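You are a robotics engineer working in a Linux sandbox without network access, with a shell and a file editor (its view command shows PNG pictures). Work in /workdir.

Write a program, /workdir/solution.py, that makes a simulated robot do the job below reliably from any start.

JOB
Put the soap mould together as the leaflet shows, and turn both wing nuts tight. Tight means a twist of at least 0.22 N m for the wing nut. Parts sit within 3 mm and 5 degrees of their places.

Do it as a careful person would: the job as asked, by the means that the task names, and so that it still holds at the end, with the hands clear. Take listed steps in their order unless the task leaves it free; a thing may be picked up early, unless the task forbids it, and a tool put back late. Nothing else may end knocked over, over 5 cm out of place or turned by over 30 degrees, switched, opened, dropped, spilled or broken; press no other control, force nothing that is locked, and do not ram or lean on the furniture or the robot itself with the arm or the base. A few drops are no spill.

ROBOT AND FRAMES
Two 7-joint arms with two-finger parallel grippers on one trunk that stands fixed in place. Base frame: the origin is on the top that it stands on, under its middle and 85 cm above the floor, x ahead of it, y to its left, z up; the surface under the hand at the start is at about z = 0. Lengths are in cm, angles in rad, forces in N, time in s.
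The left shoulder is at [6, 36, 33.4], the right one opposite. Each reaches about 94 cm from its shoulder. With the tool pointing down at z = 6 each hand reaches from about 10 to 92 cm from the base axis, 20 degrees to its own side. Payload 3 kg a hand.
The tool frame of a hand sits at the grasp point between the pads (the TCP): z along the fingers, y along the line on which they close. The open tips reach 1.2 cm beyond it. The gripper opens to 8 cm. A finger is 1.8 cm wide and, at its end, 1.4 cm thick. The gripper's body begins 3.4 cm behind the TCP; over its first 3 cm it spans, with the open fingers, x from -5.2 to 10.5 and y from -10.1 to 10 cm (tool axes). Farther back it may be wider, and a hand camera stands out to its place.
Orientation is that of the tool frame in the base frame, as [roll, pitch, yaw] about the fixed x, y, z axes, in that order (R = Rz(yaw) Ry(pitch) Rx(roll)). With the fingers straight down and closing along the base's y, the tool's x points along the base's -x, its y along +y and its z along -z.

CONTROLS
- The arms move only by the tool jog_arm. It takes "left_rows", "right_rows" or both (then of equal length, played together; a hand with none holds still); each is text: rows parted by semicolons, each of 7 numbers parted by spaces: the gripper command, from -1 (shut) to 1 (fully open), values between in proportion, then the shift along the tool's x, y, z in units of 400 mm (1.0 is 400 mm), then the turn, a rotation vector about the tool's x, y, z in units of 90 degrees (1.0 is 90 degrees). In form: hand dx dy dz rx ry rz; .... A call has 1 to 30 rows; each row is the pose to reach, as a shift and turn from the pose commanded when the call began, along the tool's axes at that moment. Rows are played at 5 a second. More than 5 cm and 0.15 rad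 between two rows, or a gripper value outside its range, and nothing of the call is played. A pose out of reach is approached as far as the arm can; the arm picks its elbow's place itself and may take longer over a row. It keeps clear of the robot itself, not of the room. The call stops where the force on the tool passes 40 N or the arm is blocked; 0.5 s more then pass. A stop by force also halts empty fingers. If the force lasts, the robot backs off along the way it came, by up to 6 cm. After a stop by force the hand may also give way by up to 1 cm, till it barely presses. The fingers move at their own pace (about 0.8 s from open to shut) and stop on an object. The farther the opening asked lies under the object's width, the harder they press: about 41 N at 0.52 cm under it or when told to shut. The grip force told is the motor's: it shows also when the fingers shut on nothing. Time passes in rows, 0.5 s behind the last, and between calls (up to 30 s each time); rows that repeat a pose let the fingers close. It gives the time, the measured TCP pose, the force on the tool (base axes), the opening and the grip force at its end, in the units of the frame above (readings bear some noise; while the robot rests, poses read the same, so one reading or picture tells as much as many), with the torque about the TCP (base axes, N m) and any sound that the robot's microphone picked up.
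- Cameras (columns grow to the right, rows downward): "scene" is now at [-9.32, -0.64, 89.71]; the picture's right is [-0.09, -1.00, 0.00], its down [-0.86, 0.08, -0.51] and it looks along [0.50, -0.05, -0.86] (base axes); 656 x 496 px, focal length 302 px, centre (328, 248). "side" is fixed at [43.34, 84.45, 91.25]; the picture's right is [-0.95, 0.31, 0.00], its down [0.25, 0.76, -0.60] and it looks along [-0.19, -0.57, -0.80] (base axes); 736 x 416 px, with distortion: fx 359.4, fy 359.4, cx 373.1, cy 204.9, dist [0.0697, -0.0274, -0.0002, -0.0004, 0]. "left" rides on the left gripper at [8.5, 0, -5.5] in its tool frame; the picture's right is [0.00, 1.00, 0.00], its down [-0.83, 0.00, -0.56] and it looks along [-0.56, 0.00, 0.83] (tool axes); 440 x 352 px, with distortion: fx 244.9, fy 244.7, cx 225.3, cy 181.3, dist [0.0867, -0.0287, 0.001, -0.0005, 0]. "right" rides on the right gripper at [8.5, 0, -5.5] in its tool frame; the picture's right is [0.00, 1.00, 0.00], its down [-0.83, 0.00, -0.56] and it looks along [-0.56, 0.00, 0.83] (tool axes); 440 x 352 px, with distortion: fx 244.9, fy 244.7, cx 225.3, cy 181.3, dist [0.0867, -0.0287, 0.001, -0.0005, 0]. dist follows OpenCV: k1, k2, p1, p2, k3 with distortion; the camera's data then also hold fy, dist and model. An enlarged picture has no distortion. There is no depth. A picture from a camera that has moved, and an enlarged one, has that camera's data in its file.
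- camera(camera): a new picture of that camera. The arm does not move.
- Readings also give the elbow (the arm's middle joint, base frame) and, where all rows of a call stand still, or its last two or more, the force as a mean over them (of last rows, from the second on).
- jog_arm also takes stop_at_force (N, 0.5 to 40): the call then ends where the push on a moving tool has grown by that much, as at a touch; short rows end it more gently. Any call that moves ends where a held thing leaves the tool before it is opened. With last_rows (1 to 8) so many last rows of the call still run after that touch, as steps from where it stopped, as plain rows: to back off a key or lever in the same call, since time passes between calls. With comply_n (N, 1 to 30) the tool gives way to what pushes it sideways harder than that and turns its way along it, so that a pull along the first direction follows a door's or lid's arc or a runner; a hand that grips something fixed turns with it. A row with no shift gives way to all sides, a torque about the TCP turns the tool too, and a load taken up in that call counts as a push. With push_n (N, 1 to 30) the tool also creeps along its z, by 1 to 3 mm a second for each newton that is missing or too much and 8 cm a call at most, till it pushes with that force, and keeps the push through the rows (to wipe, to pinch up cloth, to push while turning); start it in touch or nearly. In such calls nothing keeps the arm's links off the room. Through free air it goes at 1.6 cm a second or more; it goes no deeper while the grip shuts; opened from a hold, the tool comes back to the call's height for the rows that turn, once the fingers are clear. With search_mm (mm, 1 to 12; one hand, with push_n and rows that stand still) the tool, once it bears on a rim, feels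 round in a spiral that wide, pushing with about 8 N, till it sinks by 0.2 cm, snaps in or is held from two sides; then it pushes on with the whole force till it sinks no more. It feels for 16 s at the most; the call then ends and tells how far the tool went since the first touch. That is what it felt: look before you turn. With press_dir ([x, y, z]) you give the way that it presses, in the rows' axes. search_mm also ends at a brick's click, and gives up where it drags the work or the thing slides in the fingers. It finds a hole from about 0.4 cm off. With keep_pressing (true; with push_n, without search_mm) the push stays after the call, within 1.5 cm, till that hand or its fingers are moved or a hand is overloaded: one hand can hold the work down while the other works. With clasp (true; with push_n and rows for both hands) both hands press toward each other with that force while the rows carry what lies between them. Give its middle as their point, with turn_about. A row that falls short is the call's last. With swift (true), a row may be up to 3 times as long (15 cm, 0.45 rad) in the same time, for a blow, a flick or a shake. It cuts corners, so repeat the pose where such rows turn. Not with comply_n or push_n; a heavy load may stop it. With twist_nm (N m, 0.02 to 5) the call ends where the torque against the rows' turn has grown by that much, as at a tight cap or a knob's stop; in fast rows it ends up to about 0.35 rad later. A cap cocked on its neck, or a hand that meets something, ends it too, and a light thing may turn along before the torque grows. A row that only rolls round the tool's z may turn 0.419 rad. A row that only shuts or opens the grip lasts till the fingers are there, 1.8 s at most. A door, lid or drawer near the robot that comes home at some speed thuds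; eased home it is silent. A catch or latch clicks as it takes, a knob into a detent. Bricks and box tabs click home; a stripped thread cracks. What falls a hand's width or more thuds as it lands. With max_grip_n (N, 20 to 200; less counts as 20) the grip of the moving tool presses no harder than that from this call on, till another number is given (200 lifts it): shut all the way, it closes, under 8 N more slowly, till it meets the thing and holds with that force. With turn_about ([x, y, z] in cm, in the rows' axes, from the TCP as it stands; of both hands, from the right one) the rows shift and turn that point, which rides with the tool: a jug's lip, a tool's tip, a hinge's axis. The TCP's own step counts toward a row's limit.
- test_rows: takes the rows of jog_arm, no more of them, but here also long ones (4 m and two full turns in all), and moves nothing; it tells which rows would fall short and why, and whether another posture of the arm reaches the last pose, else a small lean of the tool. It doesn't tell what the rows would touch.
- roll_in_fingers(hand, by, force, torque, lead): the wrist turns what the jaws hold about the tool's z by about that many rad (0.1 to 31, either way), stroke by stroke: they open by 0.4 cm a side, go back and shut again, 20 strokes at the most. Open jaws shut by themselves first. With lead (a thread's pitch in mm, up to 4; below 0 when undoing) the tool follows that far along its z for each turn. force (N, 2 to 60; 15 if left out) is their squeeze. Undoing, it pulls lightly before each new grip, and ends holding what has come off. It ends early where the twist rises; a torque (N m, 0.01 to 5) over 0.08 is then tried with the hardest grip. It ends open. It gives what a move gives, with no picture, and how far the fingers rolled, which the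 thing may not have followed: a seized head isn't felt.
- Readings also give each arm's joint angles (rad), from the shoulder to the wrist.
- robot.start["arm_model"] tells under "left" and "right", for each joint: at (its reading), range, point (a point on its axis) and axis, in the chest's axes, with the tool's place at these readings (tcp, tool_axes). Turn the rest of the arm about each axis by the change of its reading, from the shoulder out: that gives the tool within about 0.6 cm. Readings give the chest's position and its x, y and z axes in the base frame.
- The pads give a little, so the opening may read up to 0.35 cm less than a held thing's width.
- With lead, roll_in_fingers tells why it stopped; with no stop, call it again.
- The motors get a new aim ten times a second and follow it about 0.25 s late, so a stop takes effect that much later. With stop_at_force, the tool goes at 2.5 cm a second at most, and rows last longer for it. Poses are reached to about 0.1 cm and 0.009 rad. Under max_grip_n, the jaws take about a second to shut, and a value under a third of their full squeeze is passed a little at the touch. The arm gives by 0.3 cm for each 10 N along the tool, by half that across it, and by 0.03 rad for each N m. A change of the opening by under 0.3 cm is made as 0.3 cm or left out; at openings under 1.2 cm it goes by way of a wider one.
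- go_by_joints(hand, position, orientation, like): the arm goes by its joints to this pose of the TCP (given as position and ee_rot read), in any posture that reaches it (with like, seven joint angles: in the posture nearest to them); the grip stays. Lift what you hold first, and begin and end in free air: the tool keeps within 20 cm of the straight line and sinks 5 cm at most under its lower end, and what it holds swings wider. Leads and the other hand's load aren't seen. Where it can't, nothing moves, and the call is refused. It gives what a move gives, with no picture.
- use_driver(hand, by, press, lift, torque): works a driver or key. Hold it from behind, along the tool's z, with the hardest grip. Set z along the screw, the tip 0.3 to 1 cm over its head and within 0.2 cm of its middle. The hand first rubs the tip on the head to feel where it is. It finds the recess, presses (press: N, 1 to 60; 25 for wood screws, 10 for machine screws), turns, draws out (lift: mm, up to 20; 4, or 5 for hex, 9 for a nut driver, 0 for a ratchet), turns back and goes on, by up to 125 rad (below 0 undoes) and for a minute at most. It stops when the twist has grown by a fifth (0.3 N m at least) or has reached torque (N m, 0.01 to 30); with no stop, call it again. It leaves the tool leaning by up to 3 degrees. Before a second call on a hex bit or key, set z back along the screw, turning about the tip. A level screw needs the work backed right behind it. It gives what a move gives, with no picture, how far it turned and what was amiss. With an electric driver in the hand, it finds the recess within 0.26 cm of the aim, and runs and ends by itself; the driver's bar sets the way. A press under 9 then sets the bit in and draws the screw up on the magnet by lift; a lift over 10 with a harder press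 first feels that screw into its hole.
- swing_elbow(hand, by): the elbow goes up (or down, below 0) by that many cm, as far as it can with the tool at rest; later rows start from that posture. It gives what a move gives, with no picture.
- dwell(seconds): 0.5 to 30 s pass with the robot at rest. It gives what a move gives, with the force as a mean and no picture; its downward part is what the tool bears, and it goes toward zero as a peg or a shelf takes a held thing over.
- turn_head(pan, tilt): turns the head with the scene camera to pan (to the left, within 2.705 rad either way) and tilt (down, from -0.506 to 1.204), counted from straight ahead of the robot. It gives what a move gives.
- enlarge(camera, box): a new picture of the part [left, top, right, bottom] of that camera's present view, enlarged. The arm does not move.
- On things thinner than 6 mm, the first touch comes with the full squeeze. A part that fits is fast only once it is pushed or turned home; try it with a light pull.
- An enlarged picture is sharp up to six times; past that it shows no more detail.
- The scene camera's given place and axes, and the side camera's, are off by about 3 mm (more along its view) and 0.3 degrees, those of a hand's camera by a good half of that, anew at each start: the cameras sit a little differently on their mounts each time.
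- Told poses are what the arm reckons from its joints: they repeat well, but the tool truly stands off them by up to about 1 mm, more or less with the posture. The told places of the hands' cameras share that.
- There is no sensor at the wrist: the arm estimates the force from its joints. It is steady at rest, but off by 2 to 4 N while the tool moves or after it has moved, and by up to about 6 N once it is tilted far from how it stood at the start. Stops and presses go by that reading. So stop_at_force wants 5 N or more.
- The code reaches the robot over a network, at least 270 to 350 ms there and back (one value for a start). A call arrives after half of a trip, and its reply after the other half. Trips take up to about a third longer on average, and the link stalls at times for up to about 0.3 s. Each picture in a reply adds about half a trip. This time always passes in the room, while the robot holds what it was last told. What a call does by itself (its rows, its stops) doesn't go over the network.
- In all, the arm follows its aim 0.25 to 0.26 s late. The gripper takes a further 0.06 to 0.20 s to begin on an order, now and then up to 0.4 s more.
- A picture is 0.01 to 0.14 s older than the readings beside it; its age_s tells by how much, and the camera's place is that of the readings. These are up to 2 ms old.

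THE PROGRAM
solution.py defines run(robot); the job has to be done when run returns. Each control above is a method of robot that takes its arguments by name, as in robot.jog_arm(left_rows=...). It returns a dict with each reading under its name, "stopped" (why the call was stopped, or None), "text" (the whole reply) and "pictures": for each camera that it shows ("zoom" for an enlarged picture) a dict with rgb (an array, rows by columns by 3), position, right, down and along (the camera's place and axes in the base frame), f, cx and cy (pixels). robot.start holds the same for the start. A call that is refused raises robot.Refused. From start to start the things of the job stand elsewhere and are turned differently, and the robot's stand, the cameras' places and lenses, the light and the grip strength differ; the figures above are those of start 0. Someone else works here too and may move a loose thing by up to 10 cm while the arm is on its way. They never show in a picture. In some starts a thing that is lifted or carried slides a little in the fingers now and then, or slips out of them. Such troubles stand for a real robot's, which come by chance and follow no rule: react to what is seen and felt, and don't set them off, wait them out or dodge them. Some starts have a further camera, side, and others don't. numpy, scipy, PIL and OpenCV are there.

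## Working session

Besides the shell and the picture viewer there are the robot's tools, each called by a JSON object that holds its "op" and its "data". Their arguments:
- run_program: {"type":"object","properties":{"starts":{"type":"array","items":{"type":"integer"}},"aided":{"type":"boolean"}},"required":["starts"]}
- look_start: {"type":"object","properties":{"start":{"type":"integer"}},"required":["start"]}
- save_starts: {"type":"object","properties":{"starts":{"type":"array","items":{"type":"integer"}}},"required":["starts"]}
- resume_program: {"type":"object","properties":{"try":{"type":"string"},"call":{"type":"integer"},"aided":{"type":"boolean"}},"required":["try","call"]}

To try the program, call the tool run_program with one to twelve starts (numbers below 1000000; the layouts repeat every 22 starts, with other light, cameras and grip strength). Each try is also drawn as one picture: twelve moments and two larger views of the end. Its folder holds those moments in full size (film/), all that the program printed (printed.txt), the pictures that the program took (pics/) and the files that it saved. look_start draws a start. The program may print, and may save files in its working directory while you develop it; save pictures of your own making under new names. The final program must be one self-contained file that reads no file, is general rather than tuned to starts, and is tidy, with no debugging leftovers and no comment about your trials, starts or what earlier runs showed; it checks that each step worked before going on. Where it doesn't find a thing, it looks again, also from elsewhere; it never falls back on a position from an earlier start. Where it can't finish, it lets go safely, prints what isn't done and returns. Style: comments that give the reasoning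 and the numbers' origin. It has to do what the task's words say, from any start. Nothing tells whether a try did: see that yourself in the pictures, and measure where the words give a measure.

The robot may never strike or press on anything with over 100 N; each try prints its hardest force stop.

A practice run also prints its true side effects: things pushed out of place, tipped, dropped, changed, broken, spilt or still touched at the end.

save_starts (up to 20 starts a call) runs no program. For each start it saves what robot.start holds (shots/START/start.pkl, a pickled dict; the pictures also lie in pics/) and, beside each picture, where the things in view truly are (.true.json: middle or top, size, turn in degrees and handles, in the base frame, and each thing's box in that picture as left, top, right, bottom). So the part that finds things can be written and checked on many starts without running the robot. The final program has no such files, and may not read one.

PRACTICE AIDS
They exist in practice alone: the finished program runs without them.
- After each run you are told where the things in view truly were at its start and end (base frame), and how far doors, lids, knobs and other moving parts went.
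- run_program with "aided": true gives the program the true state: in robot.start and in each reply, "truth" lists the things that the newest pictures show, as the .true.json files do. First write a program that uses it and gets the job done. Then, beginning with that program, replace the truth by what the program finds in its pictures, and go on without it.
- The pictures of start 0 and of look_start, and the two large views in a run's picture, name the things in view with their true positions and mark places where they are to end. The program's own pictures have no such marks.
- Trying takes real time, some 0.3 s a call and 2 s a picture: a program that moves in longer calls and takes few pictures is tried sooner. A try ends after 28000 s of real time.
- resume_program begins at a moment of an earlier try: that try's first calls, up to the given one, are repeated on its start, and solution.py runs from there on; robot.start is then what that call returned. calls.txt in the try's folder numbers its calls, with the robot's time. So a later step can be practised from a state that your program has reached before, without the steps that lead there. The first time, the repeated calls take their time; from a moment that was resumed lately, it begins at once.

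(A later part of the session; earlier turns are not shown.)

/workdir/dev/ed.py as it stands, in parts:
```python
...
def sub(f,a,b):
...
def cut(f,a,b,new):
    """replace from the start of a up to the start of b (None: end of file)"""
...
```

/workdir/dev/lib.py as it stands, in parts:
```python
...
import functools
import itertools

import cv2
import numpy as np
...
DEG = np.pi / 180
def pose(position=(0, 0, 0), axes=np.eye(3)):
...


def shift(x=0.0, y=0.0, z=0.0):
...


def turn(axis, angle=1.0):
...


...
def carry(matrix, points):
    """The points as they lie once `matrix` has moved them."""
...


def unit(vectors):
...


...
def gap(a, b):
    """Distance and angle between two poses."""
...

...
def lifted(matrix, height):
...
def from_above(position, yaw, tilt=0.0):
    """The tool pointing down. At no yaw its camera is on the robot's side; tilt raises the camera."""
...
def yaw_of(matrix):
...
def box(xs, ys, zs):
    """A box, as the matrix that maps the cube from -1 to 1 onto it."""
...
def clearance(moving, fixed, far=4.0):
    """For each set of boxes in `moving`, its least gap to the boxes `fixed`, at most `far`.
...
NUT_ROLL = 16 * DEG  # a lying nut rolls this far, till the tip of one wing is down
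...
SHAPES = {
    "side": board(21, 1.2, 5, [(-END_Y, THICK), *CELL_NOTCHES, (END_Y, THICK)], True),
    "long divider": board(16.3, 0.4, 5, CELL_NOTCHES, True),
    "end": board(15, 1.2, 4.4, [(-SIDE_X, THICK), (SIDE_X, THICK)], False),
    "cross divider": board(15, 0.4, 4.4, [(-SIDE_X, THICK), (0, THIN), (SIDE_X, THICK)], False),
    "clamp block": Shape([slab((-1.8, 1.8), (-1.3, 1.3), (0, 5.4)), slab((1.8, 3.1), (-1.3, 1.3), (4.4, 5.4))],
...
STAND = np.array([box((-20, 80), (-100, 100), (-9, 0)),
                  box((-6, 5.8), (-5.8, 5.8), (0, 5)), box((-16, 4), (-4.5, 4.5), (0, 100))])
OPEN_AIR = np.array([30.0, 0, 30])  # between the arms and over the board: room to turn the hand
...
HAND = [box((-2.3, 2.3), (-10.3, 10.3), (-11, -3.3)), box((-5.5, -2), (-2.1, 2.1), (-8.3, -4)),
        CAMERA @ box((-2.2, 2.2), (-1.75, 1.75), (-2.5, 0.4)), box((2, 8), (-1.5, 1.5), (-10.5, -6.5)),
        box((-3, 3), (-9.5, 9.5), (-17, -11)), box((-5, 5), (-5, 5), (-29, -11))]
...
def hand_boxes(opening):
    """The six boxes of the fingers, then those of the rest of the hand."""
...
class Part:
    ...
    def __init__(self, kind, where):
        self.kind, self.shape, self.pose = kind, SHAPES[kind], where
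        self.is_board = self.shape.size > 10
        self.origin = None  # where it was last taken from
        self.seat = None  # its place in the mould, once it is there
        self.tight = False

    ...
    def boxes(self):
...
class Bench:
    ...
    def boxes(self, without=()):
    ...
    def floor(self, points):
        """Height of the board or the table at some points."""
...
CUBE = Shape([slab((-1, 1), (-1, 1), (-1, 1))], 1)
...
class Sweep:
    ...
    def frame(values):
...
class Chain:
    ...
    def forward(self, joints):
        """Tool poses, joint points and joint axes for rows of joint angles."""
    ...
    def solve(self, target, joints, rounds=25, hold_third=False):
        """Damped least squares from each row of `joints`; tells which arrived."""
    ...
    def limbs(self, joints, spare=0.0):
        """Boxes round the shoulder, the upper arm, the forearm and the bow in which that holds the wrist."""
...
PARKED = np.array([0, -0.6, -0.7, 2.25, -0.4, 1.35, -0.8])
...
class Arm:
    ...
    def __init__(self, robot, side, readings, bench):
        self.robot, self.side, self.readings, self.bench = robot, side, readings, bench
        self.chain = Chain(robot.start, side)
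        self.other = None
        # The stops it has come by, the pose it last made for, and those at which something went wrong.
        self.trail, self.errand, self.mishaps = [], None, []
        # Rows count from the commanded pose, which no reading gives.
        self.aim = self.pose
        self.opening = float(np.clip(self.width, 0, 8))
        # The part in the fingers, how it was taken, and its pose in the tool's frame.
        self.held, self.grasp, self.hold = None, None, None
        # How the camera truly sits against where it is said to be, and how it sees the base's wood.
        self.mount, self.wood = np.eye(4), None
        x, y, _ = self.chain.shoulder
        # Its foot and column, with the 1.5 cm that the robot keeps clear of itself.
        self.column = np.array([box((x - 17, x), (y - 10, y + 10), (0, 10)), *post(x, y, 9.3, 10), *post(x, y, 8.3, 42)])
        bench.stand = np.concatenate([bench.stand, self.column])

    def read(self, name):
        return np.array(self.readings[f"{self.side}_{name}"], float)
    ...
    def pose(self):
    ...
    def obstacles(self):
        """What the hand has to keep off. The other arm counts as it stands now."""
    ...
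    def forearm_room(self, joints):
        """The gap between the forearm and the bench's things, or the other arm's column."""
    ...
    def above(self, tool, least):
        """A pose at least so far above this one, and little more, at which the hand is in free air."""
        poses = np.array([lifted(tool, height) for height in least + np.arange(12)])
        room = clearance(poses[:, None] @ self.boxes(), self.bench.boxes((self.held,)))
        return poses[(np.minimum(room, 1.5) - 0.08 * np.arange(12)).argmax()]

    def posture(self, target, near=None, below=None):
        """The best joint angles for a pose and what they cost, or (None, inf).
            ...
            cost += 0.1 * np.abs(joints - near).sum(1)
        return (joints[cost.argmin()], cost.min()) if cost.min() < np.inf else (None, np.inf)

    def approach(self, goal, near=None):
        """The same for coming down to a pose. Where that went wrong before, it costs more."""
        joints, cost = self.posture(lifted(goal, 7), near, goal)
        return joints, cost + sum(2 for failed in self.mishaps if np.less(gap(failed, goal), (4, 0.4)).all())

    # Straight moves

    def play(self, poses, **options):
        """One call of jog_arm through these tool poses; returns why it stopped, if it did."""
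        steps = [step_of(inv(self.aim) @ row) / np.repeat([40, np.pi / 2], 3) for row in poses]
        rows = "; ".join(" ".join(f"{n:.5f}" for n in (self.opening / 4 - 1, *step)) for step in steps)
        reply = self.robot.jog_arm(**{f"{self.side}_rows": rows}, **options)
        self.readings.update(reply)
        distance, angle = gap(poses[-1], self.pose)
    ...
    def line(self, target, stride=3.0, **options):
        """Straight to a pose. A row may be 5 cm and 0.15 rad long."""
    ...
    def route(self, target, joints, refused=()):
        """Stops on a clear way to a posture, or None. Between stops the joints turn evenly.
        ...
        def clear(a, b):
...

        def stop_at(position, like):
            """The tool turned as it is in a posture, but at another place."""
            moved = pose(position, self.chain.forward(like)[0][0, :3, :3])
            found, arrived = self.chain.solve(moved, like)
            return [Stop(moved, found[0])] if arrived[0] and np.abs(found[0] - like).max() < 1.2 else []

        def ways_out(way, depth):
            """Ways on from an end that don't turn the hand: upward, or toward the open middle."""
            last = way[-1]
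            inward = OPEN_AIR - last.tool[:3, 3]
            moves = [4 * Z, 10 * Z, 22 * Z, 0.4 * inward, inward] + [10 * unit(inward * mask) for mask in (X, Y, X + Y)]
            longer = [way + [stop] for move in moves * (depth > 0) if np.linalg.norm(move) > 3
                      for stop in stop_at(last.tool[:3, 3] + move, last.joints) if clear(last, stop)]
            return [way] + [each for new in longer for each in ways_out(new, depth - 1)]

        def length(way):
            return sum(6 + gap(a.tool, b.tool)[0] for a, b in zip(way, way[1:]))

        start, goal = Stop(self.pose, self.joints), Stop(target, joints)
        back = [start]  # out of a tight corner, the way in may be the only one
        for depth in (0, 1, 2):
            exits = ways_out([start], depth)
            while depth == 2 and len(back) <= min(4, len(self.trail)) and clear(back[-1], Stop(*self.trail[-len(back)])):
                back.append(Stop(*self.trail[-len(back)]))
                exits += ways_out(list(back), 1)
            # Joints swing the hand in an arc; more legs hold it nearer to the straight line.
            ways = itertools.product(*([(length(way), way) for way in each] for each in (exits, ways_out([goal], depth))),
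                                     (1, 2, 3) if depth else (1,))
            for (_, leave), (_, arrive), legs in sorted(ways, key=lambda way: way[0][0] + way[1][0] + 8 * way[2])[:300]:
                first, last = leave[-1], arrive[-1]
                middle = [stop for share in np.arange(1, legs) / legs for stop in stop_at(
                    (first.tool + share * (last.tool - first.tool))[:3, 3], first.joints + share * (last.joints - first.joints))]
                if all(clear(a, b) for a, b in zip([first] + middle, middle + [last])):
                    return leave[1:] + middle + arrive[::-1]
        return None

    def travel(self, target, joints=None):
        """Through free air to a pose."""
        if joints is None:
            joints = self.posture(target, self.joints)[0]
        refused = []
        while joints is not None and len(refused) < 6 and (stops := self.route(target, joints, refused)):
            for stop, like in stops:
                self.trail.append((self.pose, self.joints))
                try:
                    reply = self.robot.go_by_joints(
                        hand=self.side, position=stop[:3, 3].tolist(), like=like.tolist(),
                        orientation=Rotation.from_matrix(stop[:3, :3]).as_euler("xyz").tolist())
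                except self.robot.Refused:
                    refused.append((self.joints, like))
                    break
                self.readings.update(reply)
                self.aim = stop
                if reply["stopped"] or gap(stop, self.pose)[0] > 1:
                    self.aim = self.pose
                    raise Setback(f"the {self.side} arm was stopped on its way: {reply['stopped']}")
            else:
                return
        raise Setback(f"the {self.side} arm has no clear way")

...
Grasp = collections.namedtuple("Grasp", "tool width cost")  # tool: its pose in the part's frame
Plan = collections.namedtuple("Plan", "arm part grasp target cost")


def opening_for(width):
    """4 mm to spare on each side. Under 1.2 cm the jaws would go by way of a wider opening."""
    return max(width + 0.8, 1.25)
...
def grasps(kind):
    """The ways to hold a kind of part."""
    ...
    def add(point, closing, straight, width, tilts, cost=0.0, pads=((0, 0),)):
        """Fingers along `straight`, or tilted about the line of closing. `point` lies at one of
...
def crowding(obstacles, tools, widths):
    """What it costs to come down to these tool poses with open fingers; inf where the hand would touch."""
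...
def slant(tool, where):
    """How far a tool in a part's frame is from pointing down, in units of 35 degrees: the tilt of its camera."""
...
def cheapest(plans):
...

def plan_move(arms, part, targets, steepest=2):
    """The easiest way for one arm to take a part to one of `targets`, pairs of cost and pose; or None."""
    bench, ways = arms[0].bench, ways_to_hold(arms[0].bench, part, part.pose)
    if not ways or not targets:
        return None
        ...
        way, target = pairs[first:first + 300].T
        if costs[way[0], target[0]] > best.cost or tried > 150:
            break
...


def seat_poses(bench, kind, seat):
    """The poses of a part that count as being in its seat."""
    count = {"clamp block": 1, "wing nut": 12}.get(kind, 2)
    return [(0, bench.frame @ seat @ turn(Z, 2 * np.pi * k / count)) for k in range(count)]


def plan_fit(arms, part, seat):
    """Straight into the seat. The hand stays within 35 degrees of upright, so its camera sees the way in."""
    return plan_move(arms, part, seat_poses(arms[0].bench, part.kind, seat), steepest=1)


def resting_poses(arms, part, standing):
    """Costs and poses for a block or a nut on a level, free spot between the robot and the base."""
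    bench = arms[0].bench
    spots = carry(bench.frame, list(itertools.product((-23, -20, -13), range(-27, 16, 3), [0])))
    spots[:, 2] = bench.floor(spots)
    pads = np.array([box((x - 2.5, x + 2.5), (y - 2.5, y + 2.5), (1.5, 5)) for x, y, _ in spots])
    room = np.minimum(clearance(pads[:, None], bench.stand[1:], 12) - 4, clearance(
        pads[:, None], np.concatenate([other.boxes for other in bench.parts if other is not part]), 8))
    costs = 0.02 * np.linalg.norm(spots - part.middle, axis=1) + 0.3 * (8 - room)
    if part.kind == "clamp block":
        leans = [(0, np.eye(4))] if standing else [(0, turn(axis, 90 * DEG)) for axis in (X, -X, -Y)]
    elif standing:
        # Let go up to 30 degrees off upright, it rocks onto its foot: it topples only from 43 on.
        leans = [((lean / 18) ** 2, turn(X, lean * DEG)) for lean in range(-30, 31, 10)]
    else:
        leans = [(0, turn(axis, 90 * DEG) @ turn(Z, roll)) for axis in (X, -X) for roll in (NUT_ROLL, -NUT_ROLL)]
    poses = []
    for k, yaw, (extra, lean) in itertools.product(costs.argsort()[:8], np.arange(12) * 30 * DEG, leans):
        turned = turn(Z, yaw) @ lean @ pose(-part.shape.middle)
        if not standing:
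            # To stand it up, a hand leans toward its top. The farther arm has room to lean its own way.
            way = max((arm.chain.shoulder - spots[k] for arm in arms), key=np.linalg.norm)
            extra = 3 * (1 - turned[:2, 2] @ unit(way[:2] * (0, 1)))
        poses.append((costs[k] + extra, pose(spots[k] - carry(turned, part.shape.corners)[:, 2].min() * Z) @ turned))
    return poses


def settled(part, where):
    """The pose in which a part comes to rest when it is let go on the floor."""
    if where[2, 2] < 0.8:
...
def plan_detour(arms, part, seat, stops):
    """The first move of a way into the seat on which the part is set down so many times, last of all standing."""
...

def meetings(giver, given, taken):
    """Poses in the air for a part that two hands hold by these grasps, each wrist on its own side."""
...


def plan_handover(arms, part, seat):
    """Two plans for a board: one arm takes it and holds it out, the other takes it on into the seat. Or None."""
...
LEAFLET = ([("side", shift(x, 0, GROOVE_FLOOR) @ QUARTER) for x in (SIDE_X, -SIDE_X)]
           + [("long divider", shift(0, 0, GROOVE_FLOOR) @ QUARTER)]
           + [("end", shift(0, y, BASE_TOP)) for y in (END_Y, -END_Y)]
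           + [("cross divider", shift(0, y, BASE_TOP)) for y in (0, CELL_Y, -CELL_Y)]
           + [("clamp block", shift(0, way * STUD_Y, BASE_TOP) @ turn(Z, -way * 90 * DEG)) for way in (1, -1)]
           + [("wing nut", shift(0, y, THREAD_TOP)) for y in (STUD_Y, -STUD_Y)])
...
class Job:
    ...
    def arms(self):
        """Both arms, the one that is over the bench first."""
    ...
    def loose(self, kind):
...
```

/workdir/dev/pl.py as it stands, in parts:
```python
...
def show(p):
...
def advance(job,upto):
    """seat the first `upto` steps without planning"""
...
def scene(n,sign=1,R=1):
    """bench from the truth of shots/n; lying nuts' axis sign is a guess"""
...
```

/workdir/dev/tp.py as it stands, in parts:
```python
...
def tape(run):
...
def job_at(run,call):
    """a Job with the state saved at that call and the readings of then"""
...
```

```bash
cd /workdir && cat dev/tp.py | head -50; W=210 dev/lg 030_start0 290 330; W=210 dev/lg 030_start0 596 625
```

```text
from ds import *
def tape(run):
    d=pickle.load(open(glob.glob(f'/workdir/runs/{run}*/tape.pkl')[0],'rb'))
    for name,k,r in d['tape'][1:]:
        if isinstance(r,dict):
            for p in (r.get('pictures') or {}).values(): p['rgb']=cv2.imdecode(p['rgb'],1)
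    return d
class Refused(Exception): pass
class End(BaseException): pass
class Replay:
    Refused=Refused
    def __init__(s,d): s.t=d['tape']; s.start=s.t[0][2]; s.i=0
    def __getattr__(s,name):
        def call(**k):
            s.i+=1
            if s.i>=len(s.t) or s.t[s.i][0]!=name: raise End(f'{s.i} {name} {k}')
            r=s.t[s.i][2]
            if isinstance(r,str): raise Refused(r)
            return r
        return call
def job_at(run,call):
    """a Job with the state saved at that call and the readings of then"""
    d=tape(run); job=Job(Replay(d)); s=pickle.loads(d['states'][call]); n=d['resume'][0] if d['resume'] else 0
    for i,(name,k,r) in enumerate(d['tape'][1:]):
        if n>=call: break
        if isinstance(r,dict):
            n+=1; job.left.robot.i=i+1
            if name not in('enlarge','camera','test_rows'): job.left.readings.update(r)
    job.bench.frame=s['frame']
    for q in s['parts']:
        p=Part(q['kind'],q['pose']); p.__dict__.update(q); job.bench.parts.append(p)
    for a in job.arms: a.__dict__.update(s['arms'][a.side])
    return job
import os,lib
def fits(run):
    """[(call,name,args,kwargs,result,truth)] with today's classes"""
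    d=pickle.load(open(glob.glob(f'/workdir/runs/{run}*/tape.pkl')[0],'rb')); cache={}
    def back(x):
        if isinstance(x,dict):
            if 'PIC' in x:
                p=Picture.__new__(Picture); p.__dict__.update(x['v']); p.fingers=[(CUBE,f) for f in p.fingers]
                if x['PIC'] not in cache: cache[x['PIC']]=cv2.imdecode(d['pics'][x['PIC']],1).astype(np.float32)
                p.rgb=cache[x['PIC']]; return p
            if 'SHAPE' in x: n=x['SHAPE']; return assembly(n) if isinstance(n,tuple) else SHAPES.get(n) or getattr(lib,n)
            if 'BENCH' in x:
                b=Bench(); b.frame,b.stand,ps=x['BENCH']
                for q in ps: p=Part(q['kind'],q['pose']); p.__dict__.update(q); b.parts.append(p)
                return b
        return [back(y) for y in x] if isinstance(x,list) else x
    class F:
 290  556.1 recover SETBACK the wing nut is no longer where it was
 296  566.5   recognise -> 0.66 [-17.06 -10.06   1.71] r[ 89.6 -15.8 129. ] 1.1s
 296  566.5   take left wing nut c17.0 at[0.21 0.73 1.78] w4.05 tilt 30->-31 from [-17.06 -10.06   1.72] r[ 89.6 -15.8 129. ] to [-13.52   3.     1.33] r[30.  -0.  90.1]
 304  583.6   set_down [-13.52   3.     1.33] r[30.  -0.  90.1]
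 305  585.5     REFUSED go_by_joints it found no way there; nothing moved
 306  587.6     REFUSED go_by_joints it found no way there; nothing moved
 307  589.6     REFUSED go_by_joints it found no way there; nothing moved
 308  591.8     REFUSED go_by_joints it found no way there; nothing moved
 309  593.8     REFUSED go_by_joints it found no way there; nothing moved
 310  596.0     REFUSED go_by_joints it found no way there; nothing moved
 310  596.0 recover SETBACK the left arm has no clear way
 310  596.0   put_back 
 322  618.3   recognise -> 0.68 [-17.09 -10.08   1.65] r[ 89.7 -16.8 128.4] 1.3s
 322  618.3   take left wing nut c19.1 at[0.21 0.73 1.78] w4.05 tilt 30->-31 from [-17.09 -10.08   1.72] r[ 89.7 -16.8 128.4] to [-13.52   3.     1.33] r[30.  -0.  90.1]
 606 1206.5   recognise -> 0.65 [-12.74 -15.32   0.92] r[   0.2    0.  -145.3] 1.1s
 606 1206.5   take left wing nut c7.2 at[0.05 0.17 2.56] w4.05 tilt 40->30 from [-12.74 -15.32   0.93] r[   0.2    0.  -145.3] to [-12.84 -17.91   1.07] r[ 10.    0.  -59.9]
 607 1210.6 recover SETBACK the left arm has no clear way
 608 1213.3   take left wing nut c9.2 at[0.05 0.17 2.56] w4.05 tilt 40->30 from [-12.74 -15.32   0.93] r[   0.2    0.  -145.3] to [-12.84 -17.91   1.07] r[ 10.    0.  -59.9]
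 609 1215.9 recover SETBACK the left arm has no clear way
 609 1215.9   take left wing nut c11.2 at[0.05 0.17 2.56] w4.05 tilt 40->30 from [-12.74 -15.32   0.93] r[   0.2    0.  -145.3] to [-12.84 -17.91   1.07] r[ 10.    0.  -59.9]
 610 1219.8 recover SETBACK the left arm has no clear way
 610 1219.8   take left wing nut c13.2 at[0.05 0.17 2.56] w4.05 tilt 40->30 from [-12.74 -15.32   0.93] r[   0.2    0.  -145.3] to [-12.84 -17.91   1.07] r[ 10.    0.  -59.9]
 611 1223.9 recover SETBACK the left arm has no clear way
 611 1223.9   take left wing nut c15.2 at[0.05 0.17 2.56] w4.05 tilt 40->30 from [-12.74 -15.32   0.93] r[   0.2    0.  -145.3] to [-12.84 -17.91   1.07] r[ 10.    0.  -59.9]
 612 1227.8 recover SETBACK the left arm has no clear way
 612 1227.8   take left wing nut c17.2 at[0.05 0.17 2.56] w4.05 tilt 40->30 from [-12.74 -15.32   0.93] r[   0.2    0.  -145.3] to [-12.84 -17.91   1.07] r[ 10.    0.  -59.9]
 613 1231.7 recover SETBACK the left arm has no clear way
 613 1231.7   take left wing nut c19.2 at[0.05 0.17 2.56] w4.05 tilt 40->30 from [-12.74 -15.32   0.93] r[   0.2    0.  -145.3] to [-12.84 -17.91   1.07] r[ 10.    0.  -59.9]
 614 1235.8 recover SETBACK the left arm has no clear way
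 614 1235.8   take left wing nut c21.2 at[0.05 0.17 2.56] w4.05 tilt 40->30 from [-12.74 -15.32   0.93] r[   0.2    0.  -145.3] to [-12.84 -17.91   1.07] r[ 10.    0.  -59.9]
 615 1240.0 recover SETBACK the left arm has no clear way
 615 1240.0   take left wing nut c23.2 at[0.05 0.17 2.56] w4.05 tilt 40->30 from [-12.74 -15.32   0.93] r[   0.2    0.  -145.3] to [-12.84 -17.91   1.07] r[ 10.    0.  -59.9]
 616 1244.0 recover SETBACK the left arm has no clear way
 616 1244.0   take left wing nut c25.2 at[0.05 0.17 2.56] w4.05 tilt 40->30 from [-12.74 -15.32   0.93] r[   0.2    0.  -145.3] to [-12.84 -17.91   1.07] r[ 10.    0.  -59.9]
 617 1247.9 recover SETBACK the left arm has no clear way
 617 1247.9   take left wing nut c27.2 at[0.05 0.17 2.56] w4.05 tilt 40->30 from [-12.74 -15.32   0.93] r[   0.2    0.  -145.3] to [-12.84 -17.91   1.07] r[ 10.    0.  -59.9]
 618 1251.8 recover SETBACK the left arm has no clear way
 618 1251.8   take left wing nut c29.2 at[0.05 0.17 2.56] w4.05 tilt 40->30 from [-12.74 -15.32   0.93] r[   0.2    0.  -145.3] to [-12.84 -17.91   1.07] r[ 10.    0.  -59.9]
 619 1255.8 recover SETBACK the left arm has no clear way
```

```bash
cd /workdir && cat > dev/r1.py <<'E'
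from tp import *
d=tape('030_start0'); n=0; job=job_at('030_start0',606); arm=job.left; rd=dict(d['tape'][0][2])
for name,k,r in d['tape'][1:]:
    if isinstance(r,str):
        T=pose(k['position'],Rotation.from_euler('xyz',k['orientation']).as_matrix()); q=np.array(k['like'])
        L=arm.chain.limbs(q)[0]
        print(n,'from',np.array(rd['left_position']),np.array(rd['left_joint angles']),'to',T[:3,3],q,'limbs-mast',clearance(L[:,None],STAND[1:],20),'hand-mast',clearance(T@hand_boxes(4),STAND[1:],20).round(1),'hand-col',clearance(T@hand_boxes(4),np.r_[arm.column,job.right.column],20).round(1),'hand-upper',clearance(T@hand_boxes(4),L[:2],20).round(1))
    else:
        n+=1
        if 'left_position' in r: rd=r
print(arm.chain.low,arm.chain.high)
nut=job.loose('wing nut')[0]
print(arm.pose[:3,3],arm.joints,job.right.joints)
E
dev/py dev/r1.py; grep -n "^ 60[67] " runs/030_start0/log.txt | cut -c1-200
```

```text
305 from [21.71 -3.36 15.23] [ 1.16 -0.01 -0.07  2.64  0.96  0.64  0.94] to [23.14  3.89 15.69] [ 1.08 -0.21 -0.08  2.88 -1.64  0.29 -3.92] limbs-mast [19.67 18.61 12.46 14.36] hand-mast 2.0 hand-col 10.2 hand-upper 10.4
306 from [25.1  -1.96 21.22] [ 1.08 -0.16 -0.11  2.62  0.74  0.78  1.07] to [23.14  3.89 15.69] [ 1.08 -0.21 -0.08  2.88 -1.64  0.29 -3.92] limbs-mast [19.67 18.61 12.46 14.36] hand-mast 2.0 hand-col 10.2 hand-upper 10.4
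307 from [25.11 -1.97 31.24] [ 1.02 -0.35 -0.09  2.53  0.58  1.01  1.27] to [23.14  3.89 15.69] [ 1.08 -0.21 -0.08  2.88 -1.64  0.29 -3.92] limbs-mast [19.67 18.61 12.46 14.36] hand-mast 2.0 hand-col 10.2 hand-upper 10.4
308 from [35.11 -1.93 31.3 ] [ 0.93 -0.14 -0.18  2.31  0.55  1.11  1.14] to [23.14  3.89 15.69] [ 1.08 -0.21 -0.08  2.88 -1.64  0.29 -3.92] limbs-mast [19.67 18.61 12.46 14.36] hand-mast 2.0 hand-col 10.2 hand-upper 10.4
309 from [35.07 -1.95 41.37] [ 0.91 -0.23 -0.17  2.15  0.49  1.33  1.27] to [23.14  3.89 15.69] [ 1.08 -0.21 -0.08  2.88 -1.64  0.29 -3.92] limbs-mast [19.67 18.61 12.46 14.36] hand-mast 2.0 hand-col 10.2 hand-upper 10.4
310 from [35.09 -1.94 51.4 ] [ 0.89 -0.23 -0.16  1.91  0.47  1.55  1.37] to [23.14  3.89 15.69] [ 1.08 -0.21 -0.08  2.88 -1.64  0.29 -3.92] limbs-mast [19.67 18.61 12.46 14.36] hand-mast 2.0 hand-col 10.2 hand-upper 10.4
332 from [21.75 -3.4  15.39] [ 0.77 -0.01  0.32  2.63  0.93  0.66  0.97] to [23.06  3.92 15.77] [ 1.08 -0.22 -0.08  2.88 -1.63  0.29 -3.93] limbs-mast [19.68 18.81 12.44 14.28] hand-mast 2.0 hand-col 10.2 hand-upper 10.4
333 from [25.04 -2.09 21.26] [ 0.7  -0.15  0.26  2.6   0.78  0.84  1.06] to [23.06  3.92 15.77] [ 1.08 -0.22 -0.08  2.88 -1.63  0.29 -3.93] limbs-mast [19.68 18.81 12.44 14.28] hand-mast 2.0 hand-col 10.2 hand-upper 10.4
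334 from [25.04 -2.1  31.29] [ 0.67 -0.34  0.24  2.51  0.68  1.09  1.22] to [23.06  3.92 15.77] [ 1.08 -0.22 -0.08  2.88 -1.63  0.29 -3.93] limbs-mast [19.68 18.81 12.44 14.28] hand-mast 2.0 hand-col 10.2 hand-upper 10.4
335 from [25.04 -2.1  41.27] [ 0.65 -0.44  0.21  2.34  0.62  1.33  1.33] to [23.06  3.92 15.77] [ 1.08 -0.22 -0.08  2.88 -1.63  0.29 -3.93] limbs-mast [19.68 18.81 12.44 14.28] hand-mast 2.0 hand-col 10.2 hand-upper 10.4
336 from [25.02 -2.12 51.26] [ 0.63 -0.45  0.19  2.1   0.59  1.55  1.44] to [23.06  3.92 15.77] [ 1.08 -0.22 -0.08  2.88 -1.63  0.29 -3.93] limbs-mast [19.68 18.81 12.44 14.28] hand-mast 2.0 hand-col 10.2 hand-upper 10.4
337 from [35.03 -2.11 51.23] [ 0.57 -0.22  0.12  1.89  0.53  1.6   1.35] to [23.06  3.92 15.77] [ 1.08 -0.22 -0.08  2.88 -1.63  0.29 -3.93] limbs-mast [19.68 18.81 12.44 14.28] hand-mast 2.0 hand-col 10.2 hand-upper 10.4
358 from [21.81 -3.36 15.28] [ 0.76 -0.01  0.32  2.63  0.92  0.66  0.97] to [23.07  3.91 15.75] [ 1.08 -0.22 -0.08  2.88 -1.63  0.29 -3.93] limbs-mast [19.67 18.78 12.45 14.29] hand-mast 2.0 hand-col 10.2 hand-upper 10.4
359 from [25.07 -2.03 21.21] [ 0.69 -0.15  0.27  2.6   0.78  0.85  1.05] to [23.07  3.91 15.75] [ 1.08 -0.22 -0.08  2.88 -1.63  0.29 -3.93] limbs-mast [19.67 18.78 12.45 14.29] hand-mast 2.0 hand-col 10.2 hand-upper 10.4
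360 from [25.02 -2.07 31.25] [ 0.66 -0.35  0.25  2.51  0.68  1.1   1.21] to [23.07  3.91 15.75] [ 1.08 -0.22 -0.08  2.88 -1.63  0.29 -3.93] limbs-mast [19.67 18.78 12.45 14.29] hand-mast 2.0 hand-col 10.2 hand-upper 10.4
361 from [35.03 -2.02 31.26] [ 0.57 -0.13  0.17  2.29  0.58  1.15  1.13] to [23.07  3.91 15.75] [ 1.08 -0.22 -0.08  2.88 -1.63  0.29 -3.93] limbs-mast [19.67 18.78 12.45 14.29] hand-mast 2.0 hand-col 10.2 hand-upper 10.4
362 from [35.03 -2.   41.33] [ 0.55 -0.22  0.16  2.13  0.55  1.38  1.24] to [23.07  3.91 15.75] [ 1.08 -0.22 -0.08  2.88 -1.63  0.29 -3.93] limbs-mast [19.67 18.78 12.45 14.29] hand-mast 2.0 hand-col 10.2 hand-upper 10.4
363 from [35.   -1.99 51.36] [ 0.54 -0.22  0.15  1.89  0.53  1.6   1.34] to [23.07  3.91 15.75] [ 1.08 -0.22 -0.08  2.88 -1.63  0.29 -3.93] limbs-mast [19.67 18.78 12.45 14.29] hand-mast 2.0 hand-col 10.2 hand-upper 10.4
[-2.86 -1.73 -2.86  0.1  -2.86 -0.58 -3.65] [2.86 1.73 2.86 3.04 2.86 3.12 2.08]
[ 21.71 -11.65  12.34] [0.82 0.29 0.37 2.31 0.27 0.69 0.97] [ 0.02 -0.61 -0.71  2.25 -0.41  1.35 -0.79]
952: 606 1206.5   recognise wing nut [ 18.81 -11.7    2.03]
953: 606 1206.5   recognise -> 0.65 [-12.74 -15.32   0.92] r[   0.2    0.  -145.3] 1.1s
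954: 606 1206.5 fit_next STATE wing nut [  0.   -11.45   8.7 ]
955: 606 1206.5   take left wing nut c7.2 at[0.05 0.17 2.56] w4.05 tilt 40->30 from [-12.74 -15.32   0.93] r[   0.2    0.  -145.3] to [-12.84 -17.91   1.07] r[ 10.    0.  -59.9]
956: 607 1210.6     . jog l [ 21.73 -11.66  12.35] F [-1.7  1.7  1.3] M [-0.18 -0.16  0.09] w 4.91   
957: 607 1210.6     route -> NONE 1.1s
958: 607 1210.6 recover SETBACK the left arm has no clear way
```

```bash
cd /workdir && cat > dev/r2.py <<'E'
from tp import *
from pl import show
job=job_at('030_start0',606); arm=job.left; b=job.bench
nut=job.loose('wing nut')[0]; seat=LEAFLET[11][1]
p=plan_detour(job.arms,nut,seat,1); print(show(p))
arm.readings['left_gripper_width']=4.9
goal=nut.pose@p.grasp.tool; T=arm.above(goal,5); q,c=arm.posture(T,arm.joints,goal); print(T[:3,3],q,c,arm.joints)
bx,ob=arm.boxes(),arm.obstacles()
print('ends',clearance(np.array([arm.pose,T])[:,None]@bx,ob),arm.forearm_room(np.array([arm.joints,q])))
for nm,(P,Q) in(('start',(arm.pose,arm.joints)),('goal',(T,q))):
  inward=OPEN_AIR-P[:3,3]
  for mv in [4 * Z, 10 * Z, 22 * Z, 0.4 * inward, inward] + [10 * unit(inward * mask) for mask in (X, Y, X + Y)]:
    f,ok=arm.chain.solve(pose(P[:3,3]+mv,P[:3,:3]),Q); path=Q+np.linspace(0,1,25)[:,None]*(f[0]-Q)
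    print(nm,mv,ok,f[0],clearance(arm.chain.forward(path)[0][:,None]@bx,ob,2).min().round(1),arm.forearm_room(path).min().round(1))
print(arm.route(T,q))
E
dev/py dev/r2.py
```

```text
l c7.2 s0.0 w4.05 tilt 40->30 up0.98 at [ 19. -15.]
[ 19.09 -12.2    8.46] [ 0.94  0.68  0.4   1.81 -0.19  1.41  0.2 ] 0.3817320344268499 [0.82 0.29 0.37 2.31 0.27 0.69 0.97]
ends [3.98 1.95] [2.32 2.74]
start [0. 0. 4.] [ True] [0.81 0.19 0.38 2.31 0.28 0.79 0.97] 2.0 1.8
start [ 0.  0. 10.] [ True] [0.79 0.07 0.39 2.27 0.3  0.94 0.99] 2.0 1.2
start [ 0.  0. 22.] [ True] [ 0.73 -0.09  0.42  2.12  0.32  1.24  1.02] 2.0 0.6
start [3.32 4.66 7.06] [ True] [0.72 0.05 0.36 2.38 0.31 0.88 0.86] 2.0 2.3
start [ 8.29 11.65 17.66] [ True] [ 0.56 -0.21  0.32  2.36  0.31  1.2   0.73] 2.0 2.3
start [10.  0.  0.] [ True] [0.74 0.39 0.29 2.14 0.2  0.8  0.86] 1.4 2.3
start [ 0. 10.  0.] [ True] [0.72 0.07 0.39 2.6  0.4  0.64 0.77] 2.0 2.3
start [5.8  8.15 0.  ] [ True] [0.68 0.18 0.32 2.45 0.3  0.7  0.76] 2.0 2.3
goal [0. 0. 4.] [ True] [ 0.92  0.6   0.42  1.81 -0.16  1.48  0.19] -1.7 2.7
goal [ 0.  0. 10.] [ True] [ 0.9   0.5   0.44  1.79 -0.13  1.58  0.17] -1.7 2.3
goal [ 0.  0. 22.] [ True] [ 0.87  0.37  0.49  1.67 -0.08  1.84  0.15] -2.2 1.4
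goal [4.36 4.88 8.61] [ True] [ 0.82  0.43  0.42  1.94 -0.16  1.51  0.08] -0.2 2.7
goal [10.91 12.2  21.54] [ True] [ 0.66  0.13  0.4   1.98 -0.16  1.73 -0.14] -0.0 2.7
goal [10.  0.  0.] [ True] [ 0.87  0.75  0.33  1.64 -0.26  1.49  0.07] -0.2 2.7
goal [ 0. 10.  0.] [ True] [ 0.82  0.45  0.42  2.19 -0.18  1.24  0.14] 1.3 2.7
goal [6.66 7.46 0.  ] [ True] [ 0.8   0.55  0.36  2.01 -0.24  1.33  0.07] -0.1 2.7
None
```

```bash
cd /workdir && cat dev/ed.py && cat > /tmp/edit.py <<'E'
from ed import *
# --- arm
sub('50','''        # The stops it has come by, the pose it last made for, and those at which something went wrong.
        self.trail, self.errand, self.mishaps = [], None, []
''','''        # The pose it last made for, and those at which something went wrong.
        self.errand, self.mishaps = None, []
''')
sub('50','''        bench.stand = np.concatenate([bench.stand, self.column])
''','''        bench.stand = np.concatenate([bench.stand, self.column])
        self.parked = np.concatenate([self.chain.limbs(PARKED, 1.5)[0], self.chain.forward(PARKED)[0] @ hand_boxes(8)])
''')
sub('50','''        room = clearance(poses[:, None] @ self.boxes(), self.bench.boxes((self.held,)))
''','''        room = clearance(poses[:, None] @ self.boxes(), self.obstacles())
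''')
cut('50','''    def approach(self''','''    # Straight moves''','''    def approach(self, goal, near=None):
        """The same for coming down to a pose past the other arm. Where that went wrong before, it costs more."""
        room = clearance(np.array([lifted(goal, height) @ HAND for height in (0, 4, 8)]), self.other.parked).min()
        joints, cost = self.posture(lifted(goal, 7), near, goal) if room > 0.5 else (None, np.inf)
        return joints, cost + max(0, 2 - room) + sum(4 for failed in self.mishaps if np.less(gap(failed, goal), (4, 0.4)).all())

''')
cut('50','''        def stop_at(position, like):''','''    def travel(self''','''        def stop_at(position, like):
            """The tool turned as it is in a posture, but at another place."""
            moved = pose(position, self.chain.forward(like)[0][0, :3, :3])
            (found,), (arrived,) = self.chain.solve(moved, like)
            return [Stop(moved, found)] * bool(arrived and np.abs(found - like).max() < 1.2 and self.chain.room(found) > 0.1)

        def way_on(way, move, like):
            return [way + [stop] for stop in stop_at(way[-1].tool[:3, 3] + move, like) if clear(way[-1], stop)]

        def plain_ways(end):
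            """Ways out of an end that don't turn the hand: upward, or toward the open middle."""
            inward = OPEN_AIR - end.tool[:3, 3]
            moves = [4 * Z, 10 * Z, 22 * Z, 0.4 * inward, inward] + [10 * unit(inward * mask) for mask in (X, Y, X + Y)]
            return [way for move in moves if np.linalg.norm(move) > 3 for way in way_on([end], move, end.joints)]

        def random_ways(ways, far_end):
            """Out of a tight corner: a step any way from any stop, turning a little toward the far end."""
            return [new for way in chance.choices(ways, k=16) for new in way_on(
                way, 0.2 * (OPEN_AIR - way[-1].tool[:3, 3]) + [chance.gauss(0, 5) for _ in range(3)],
                way[-1].joints + chance.random() ** 2 * (far_end.joints - way[-1].joints) / 2)]

        def length(way):
            return sum(6 + gap(a.tool, b.tool)[0] for a, b in zip(way, way[1:]))

        start, goal, chance = Stop(self.pose, self.joints), Stop(target, joints), random.Random(len(refused))
        exits, entries, tried = [[start]], [[goal]], set()
        for attempt in range(12):
            # Joints swing the hand in an arc; more legs hold it nearer to the straight line.
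            links = sorted((a + b + 8 * legs, k, m, legs) for (k, a), (m, b), legs in itertools.product(
                enumerate(map(length, exits)), enumerate(map(length, entries)), (1, 2, 3) if attempt else (1,))
                if (k, m, legs) not in tried)
            for _, k, m, legs in links[:250] if attempt < 2 else chance.sample(links, min(len(links), 60)):
                tried.add((k, m, legs))
                first, last = exits[k][-1], entries[m][-1]
                middle = [stop for share in np.arange(1, legs) / legs for stop in stop_at(
                    (first.tool + share * (last.tool - first.tool))[:3, 3], first.joints + share * (last.joints - first.joints))]
                if all(clear(a, b) for a, b in zip([first] + middle, middle + [last])):
                    return exits[k][1:] + middle + entries[m][::-1]
            exits += random_ways(exits, goal) if attempt else plain_ways(start)
            entries += random_ways(entries, start) if attempt else plain_ways(goal)
        return None

''')
sub('50','''                self.trail.append((self.pose, self.joints))
''','')
sub('00','import itertools\n','import itertools\nimport random\n')
# --- plans
cut('60','''def seat_poses(''','''def meetings(''','''def seat_poses(bench, kind, seat):
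    """The poses of a part that count as being in its seat."""
    count = {"clamp block": 1, "wing nut": 12}.get(kind, 2)
    return [(0, bench.frame @ seat @ turn(Z, 2 * np.pi * k / count)) for k in range(count)]


def free_spots(bench, part):
    """Places where a block or a nut has a level floor to itself: between the robot and the base, and in the racks."""
    spots = carry(bench.frame, list(itertools.product((-23, -20, -13, -10, -3.5), range(-27, 25, 6), [0])))
    spots[:, 2] = bench.floor(spots)
    pad = box(*[(-0.45 * part.shape.size, 0.45 * part.shape.size)] * 2, (0.3, 5))
    return [spot for spot in spots if clearance(pose(spot) @ pad[None], bench.boxes((part,))) > 0.1
            and (bench.floor(carry(pose(spot) @ pad, CUBE.corners)) == spot[2]).all()]


@functools.cache
def ways_to_lie(kind):
    """Poses in which to let go of a block or a nut on the floor, what they cost, and which of them each settles in."""
    if kind == "clamp block":
        ways = [(turn(axis, 90 * DEG), 0, 0) for axis in (0 * X, X, -X, -Y)]
    else:
        # Let go up to 30 degrees off upright, a nut rocks onto its foot: it topples only from 43 on.
        ways = [(turn(X, lean * 10 * DEG) @ turn(Z, roll), (lean / 1.8) ** 2, -lean)
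                for roll in (0, NUT_ROLL, -NUT_ROLL) for lean in range(-3, 4)]
        ways += [(turn(axis, 90 * DEG) @ turn(Z, roll), 0, 0) for roll in (NUT_ROLL, -NUT_ROLL) for axis in (X, -X)]
    poses, costs, steps = map(np.array, zip(*ways))
    poses = poses @ pose(-SHAPES[kind].middle)
    poses[:, 2, 3] -= [carry(where, SHAPES[kind].corners)[:, 2].min() for where in poses]
    return poses, costs, np.arange(len(ways)) + steps


def bearings(tools):
    """The heading, in twelfths of a turn, and the tilt, in tens of degrees, of tools that close level."""
    return (np.round(np.arctan2(-tools[:, 0, 1], tools[:, 1, 1]) / (30 * DEG)).astype(int) % 12,
            np.round(np.arctan2(tools[:, 2, 0], -tools[:, 2, 2]) / (10 * DEG)).astype(int))


@functools.cache
def rough_reach(arm, point, heading, tilt):
    return arm.approach(from_above(point, heading * 30 * DEG, tilt * 10 * DEG))[1]


def stopovers(arms, part, seat):
    """Poses in which to set a block or a nut down, each with the cost of the best way on into the seat.

    The costs are worked out backward from the seat, for hand poses rounded to a lattice.
    """
    bench, held = arms[0].bench, grasps(part.kind)
    obstacles, spots = bench.boxes((part,)), free_spots(bench, part)
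    tools, widths, efforts = map(np.array, zip(*held))
    lies, lie_costs, settles = ways_to_lie(part.kind)

    def holds(poses, obstacles):
        """Which grasps have room at which of these poses, the tools there, and the costs."""
        placed, slants = poses[:, None] @ tools, slant(tools, poses[:, None])
        which, grasp = np.nonzero((np.abs(placed[..., 2, 1]) < 0.1) & (slants < STEEPEST))
        free = crowding(obstacles, placed[which, grasp], widths[grasp]) < np.inf
        which, grasp = which[free], grasp[free]
        return which, grasp, placed[which, grasp], slants[which, grasp] + efforts[grasp] / 2

    # For each arm and grasp: the cost of finishing with the part in that hand.
    finish = np.full((len(arms), len(held)), np.inf)
    _, grasp, placed, costs = holds(np.array([where for _, where in seat_poses(bench, part.kind, seat)]), obstacles)
    for row, arm in zip(finish, arms):
        point = tuple(placed[:, :3, 3].mean(0).round())
        np.minimum.at(row, grasp, costs + [rough_reach(arm, point, *bearing) for bearing in zip(*bearings(placed))])

    # For each arm, spot, yaw of the part and hold on the floor: the cost of having the hand there.
    lie, grasp, placed, costs = holds(lies, box((-40, 40), (-40, 40), (-9, 0))[None])
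    headings, tilts = bearings(placed)
    stances, stance = np.unique(np.c_[tilts, np.ceil(4 * placed[:, 2, 3]) / 4], axis=0, return_inverse=True)
    lattice = list(itertools.product(spots, range(12), stances))
    crowded = crowding(obstacles, [from_above(spot + height * Z, heading * 30 * DEG, tilt * 10 * DEG)
                                   for spot, heading, (tilt, height) in lattice], [2] * len(lattice))
    table = np.array([[cost + rough_reach(arm, tuple(spot + 2 * Z), heading, tilt) if cost < np.inf else cost
                       for cost, (spot, heading, (tilt, _)) in zip(crowded, lattice)] for arm in arms])
    hand = table.reshape(len(arms), len(spots), 12, -1)[:, :, (np.arange(12)[:, None] + headings) % 12, stance] + costs

    for _ in range(2):  # once to stand it up, and once to bring it to where that can be done
        onward = np.full((len(lies), 12, len(spots)), np.inf)
        np.minimum.at(onward, lie, (hand + finish[:, None, None, grasp]).min(0).T)
        onward = onward[settles].T + lie_costs + STOPOVER
        np.minimum.at(finish.T, grasp, (hand + onward[:, :, lie]).min((1, 2)).T)
    return [(onward[k, yaw, m], pose(spots[k]) @ turn(Z, yaw * 30 * DEG) @ lies[m]) for k, yaw, m in np.argwhere(onward < np.inf)]


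def plan_fit(arms, part, seat):
    """Straight into the seat. With a board the hand stays within 35 degrees of upright, so its camera sees the way in."""
    return plan_move(arms, part, seat_poses(arms[0].bench, part.kind, seat), 1 if part.is_board else STEEPEST)


def plan_detour(arms, part, seat):
    """To a place from which it goes on better; not to one where it has been."""
    return plan_move(arms, part, [(cost, where) for cost, where in stopovers(arms, part, seat) if all(
        np.greater(gap(where, visited), (3, 0.4)).any() for visited in part.visited + [part.pose])], STEEPEST)


''')
sub('60','''def plan_move(arms, part, targets, steepest=2):''','''def plan_move(arms, part, targets, steepest):''')
sub('60','''tried > 150''','''tried > 500''')
sub('60','''Plan = collections.namedtuple("Plan", "arm part grasp target cost")
''','''Plan = collections.namedtuple("Plan", "arm part grasp target cost")
# Costs are in no unit: about 1 for each thing that is a little tight or awkward.
STOPOVER = 2  # the cost of setting a part down and taking it up again
STEEPEST = 1.8  # a hand leans by 60 degrees at the most
''')
sub('25','''        self.origin = None  # where it was last taken from
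''','''        self.visited = []  # the poses it has been taken from
''')
E
PYTHONPATH=dev python /tmp/edit.py
cat > dev/p1.py <<'E'
from pl import *
def step(job,kind,seat):
    b=job.bench; parts=job.loose(kind)
    p=cheapest(plan_fit(job.arms,q,seat) for q in parts)
    if p and (p.cost<9 or parts[0].is_board): return 'fit',p
    if parts[0].is_board:
        for q in parts:
            h=plan_handover(job.arms,q,seat)
            if h: print('     give',show(h[0])); return 'hand',h[1]
    else:
        d=cheapest([p]+[plan_detour(job.arms,q,seat) for q in parts])
        if d: return 'fit' if d is p else 'via',d
    return 'NONE',None
def settled(part, where):
    if where[2, 2] < 0.8: return where
    return shift(*where[:2, 3], carry(where, part.shape.corners)[:, 2].min()) @ turn(Z, yaw_of(where))
if __name__=='__main__':
  for n in sys.argv[1:]:
    job,b=scene(abs(int(n)),-1 if n[0]=='-' else 1,int(os.environ.get('R',1))); advance(job,8)
    print('==',n)
    for kind,seat in LEAFLET[8:]:
      for _ in range(5):
        if not job.loose(kind): break
        t0=time.time(); how,p=step(job,kind,seat)
        if how!='fit' or p.cost>6 or kind=='wing nut': print('  ',kind[:5],how,show(p),round(time.time()-t0),flush=True)
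        if p is None:
            q=job.loose(kind)[0]; q.pose,q.seat=b.frame@seat,seat; break
        p.part.visited.append(p.part.pose); p.part.pose=p.target if how!='via' else settled(p.part,p.target)
        if how!='via': p.part.seat=seat; break
E
dev/par dev/p1.py "0 -0" "12 3"
```

```text
import glob
def sub(f,a,b):
    f=glob.glob(f'/workdir/dev/src/{f}*')[0]; s=open(f).read(); assert s.count(a)==1,(f,s.count(a),a); open(f,'w').write(s.replace(a,b))
def cut(f,a,b,new):
    """replace from the start of a up to the start of b (None: end of file)"""
    f=glob.glob(f'/workdir/dev/src/{f}*')[0]; s=open(f).read(); assert s.count(a)==1,(f,s.count(a),a); i=s.index(a); j=len(s) if b is None else s.index(b,i); open(f,'w').write(s[:i]+new+s[j:])
== 0
   wing  via l c13.6 s-0.0 w1.46 tilt -16->16 up0.00 at [ 18. -18.] 32
   wing  via l c13.3 s-0.2 w4.05 tilt -20->40 up0.87 at [ 19. -17.] 14
   wing  fit l c2.9 s0.0 w4.1 tilt 30->30 up1.00 at [32. 15.] 2
   wing  NONE NONE 9
== -0
   wing  via l c13.6 s-0.4 w1.46 tilt -4->-4 up0.00 at [ 18. -18.] 33
   wing  via l c13.3 s-0.2 w4.05 tilt -20->40 up0.87 at [ 19. -17.] 16
   wing  fit l c3.1 s0.0 w4.1 tilt 10->10 up1.00 at [32. 15.] 2
   wing  via l c17.7 s-0.2 w4.05 tilt 30->30 up0.00 at [ 22. -19.] 11
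   wing  fit l c8.3 s-0.2 w4.05 tilt 30->-60 up1.00 at [32. -8.] 0
== 12
   wing  via l c15.6 s0.2 w4.05 tilt -10->-10 up0.00 at [ 18. -23.] 28
   wing  via l c14.0 s0.2 w4.05 tilt -20->40 up0.87 at [ 12. -17.] 15
   wing  fit l c4.2 s0.0 w4.1 tilt 40->40 up1.00 at [32. 10.] 1
   wing  via l c15.5 s0.2 w4.05 tilt 10->10 up0.00 at [ 18. -23.] 10
   wing  fit l c7.8 s0.2 w4.05 tilt 30->-60 up1.00 at [ 32. -13.] 0
== 3
   clamp via l c14.6 s0.0 w3.6 tilt -10->-10 up0.00 at [ 14. -21.] 21
   clamp via l c14.3 s0.7 w4.9 tilt 0->0 up0.00 at [ 12. -14.] 5
   clamp via l c13.9 s0.7 w4.9 tilt 0->0 up0.00 at [11. -6.] 4
   clamp via l c14.1 s0.7 w4.9 tilt 0->0 up0.00 at [11. -5.] 4
   clamp via l c14.6 s0.7 w4.9 tilt 0->0 up0.00 at [12. -8.] 4
   wing  via l c12.0 s0.4 w1.46 tilt -4->-4 up0.00 at [ 23. -18.] 39
   wing  fit l c10.2 s0.2 w4.05 tilt 30->-60 up1.00 at [37. 15.] 17
   wing  via l c11.8 s0.4 w1.46 tilt 4->4 up0.00 at [ 23. -18.] 9
   wing  fit l c7.7 s0.2 w4.05 tilt 30->-60 up1.00 at [37. -8.] 0
```

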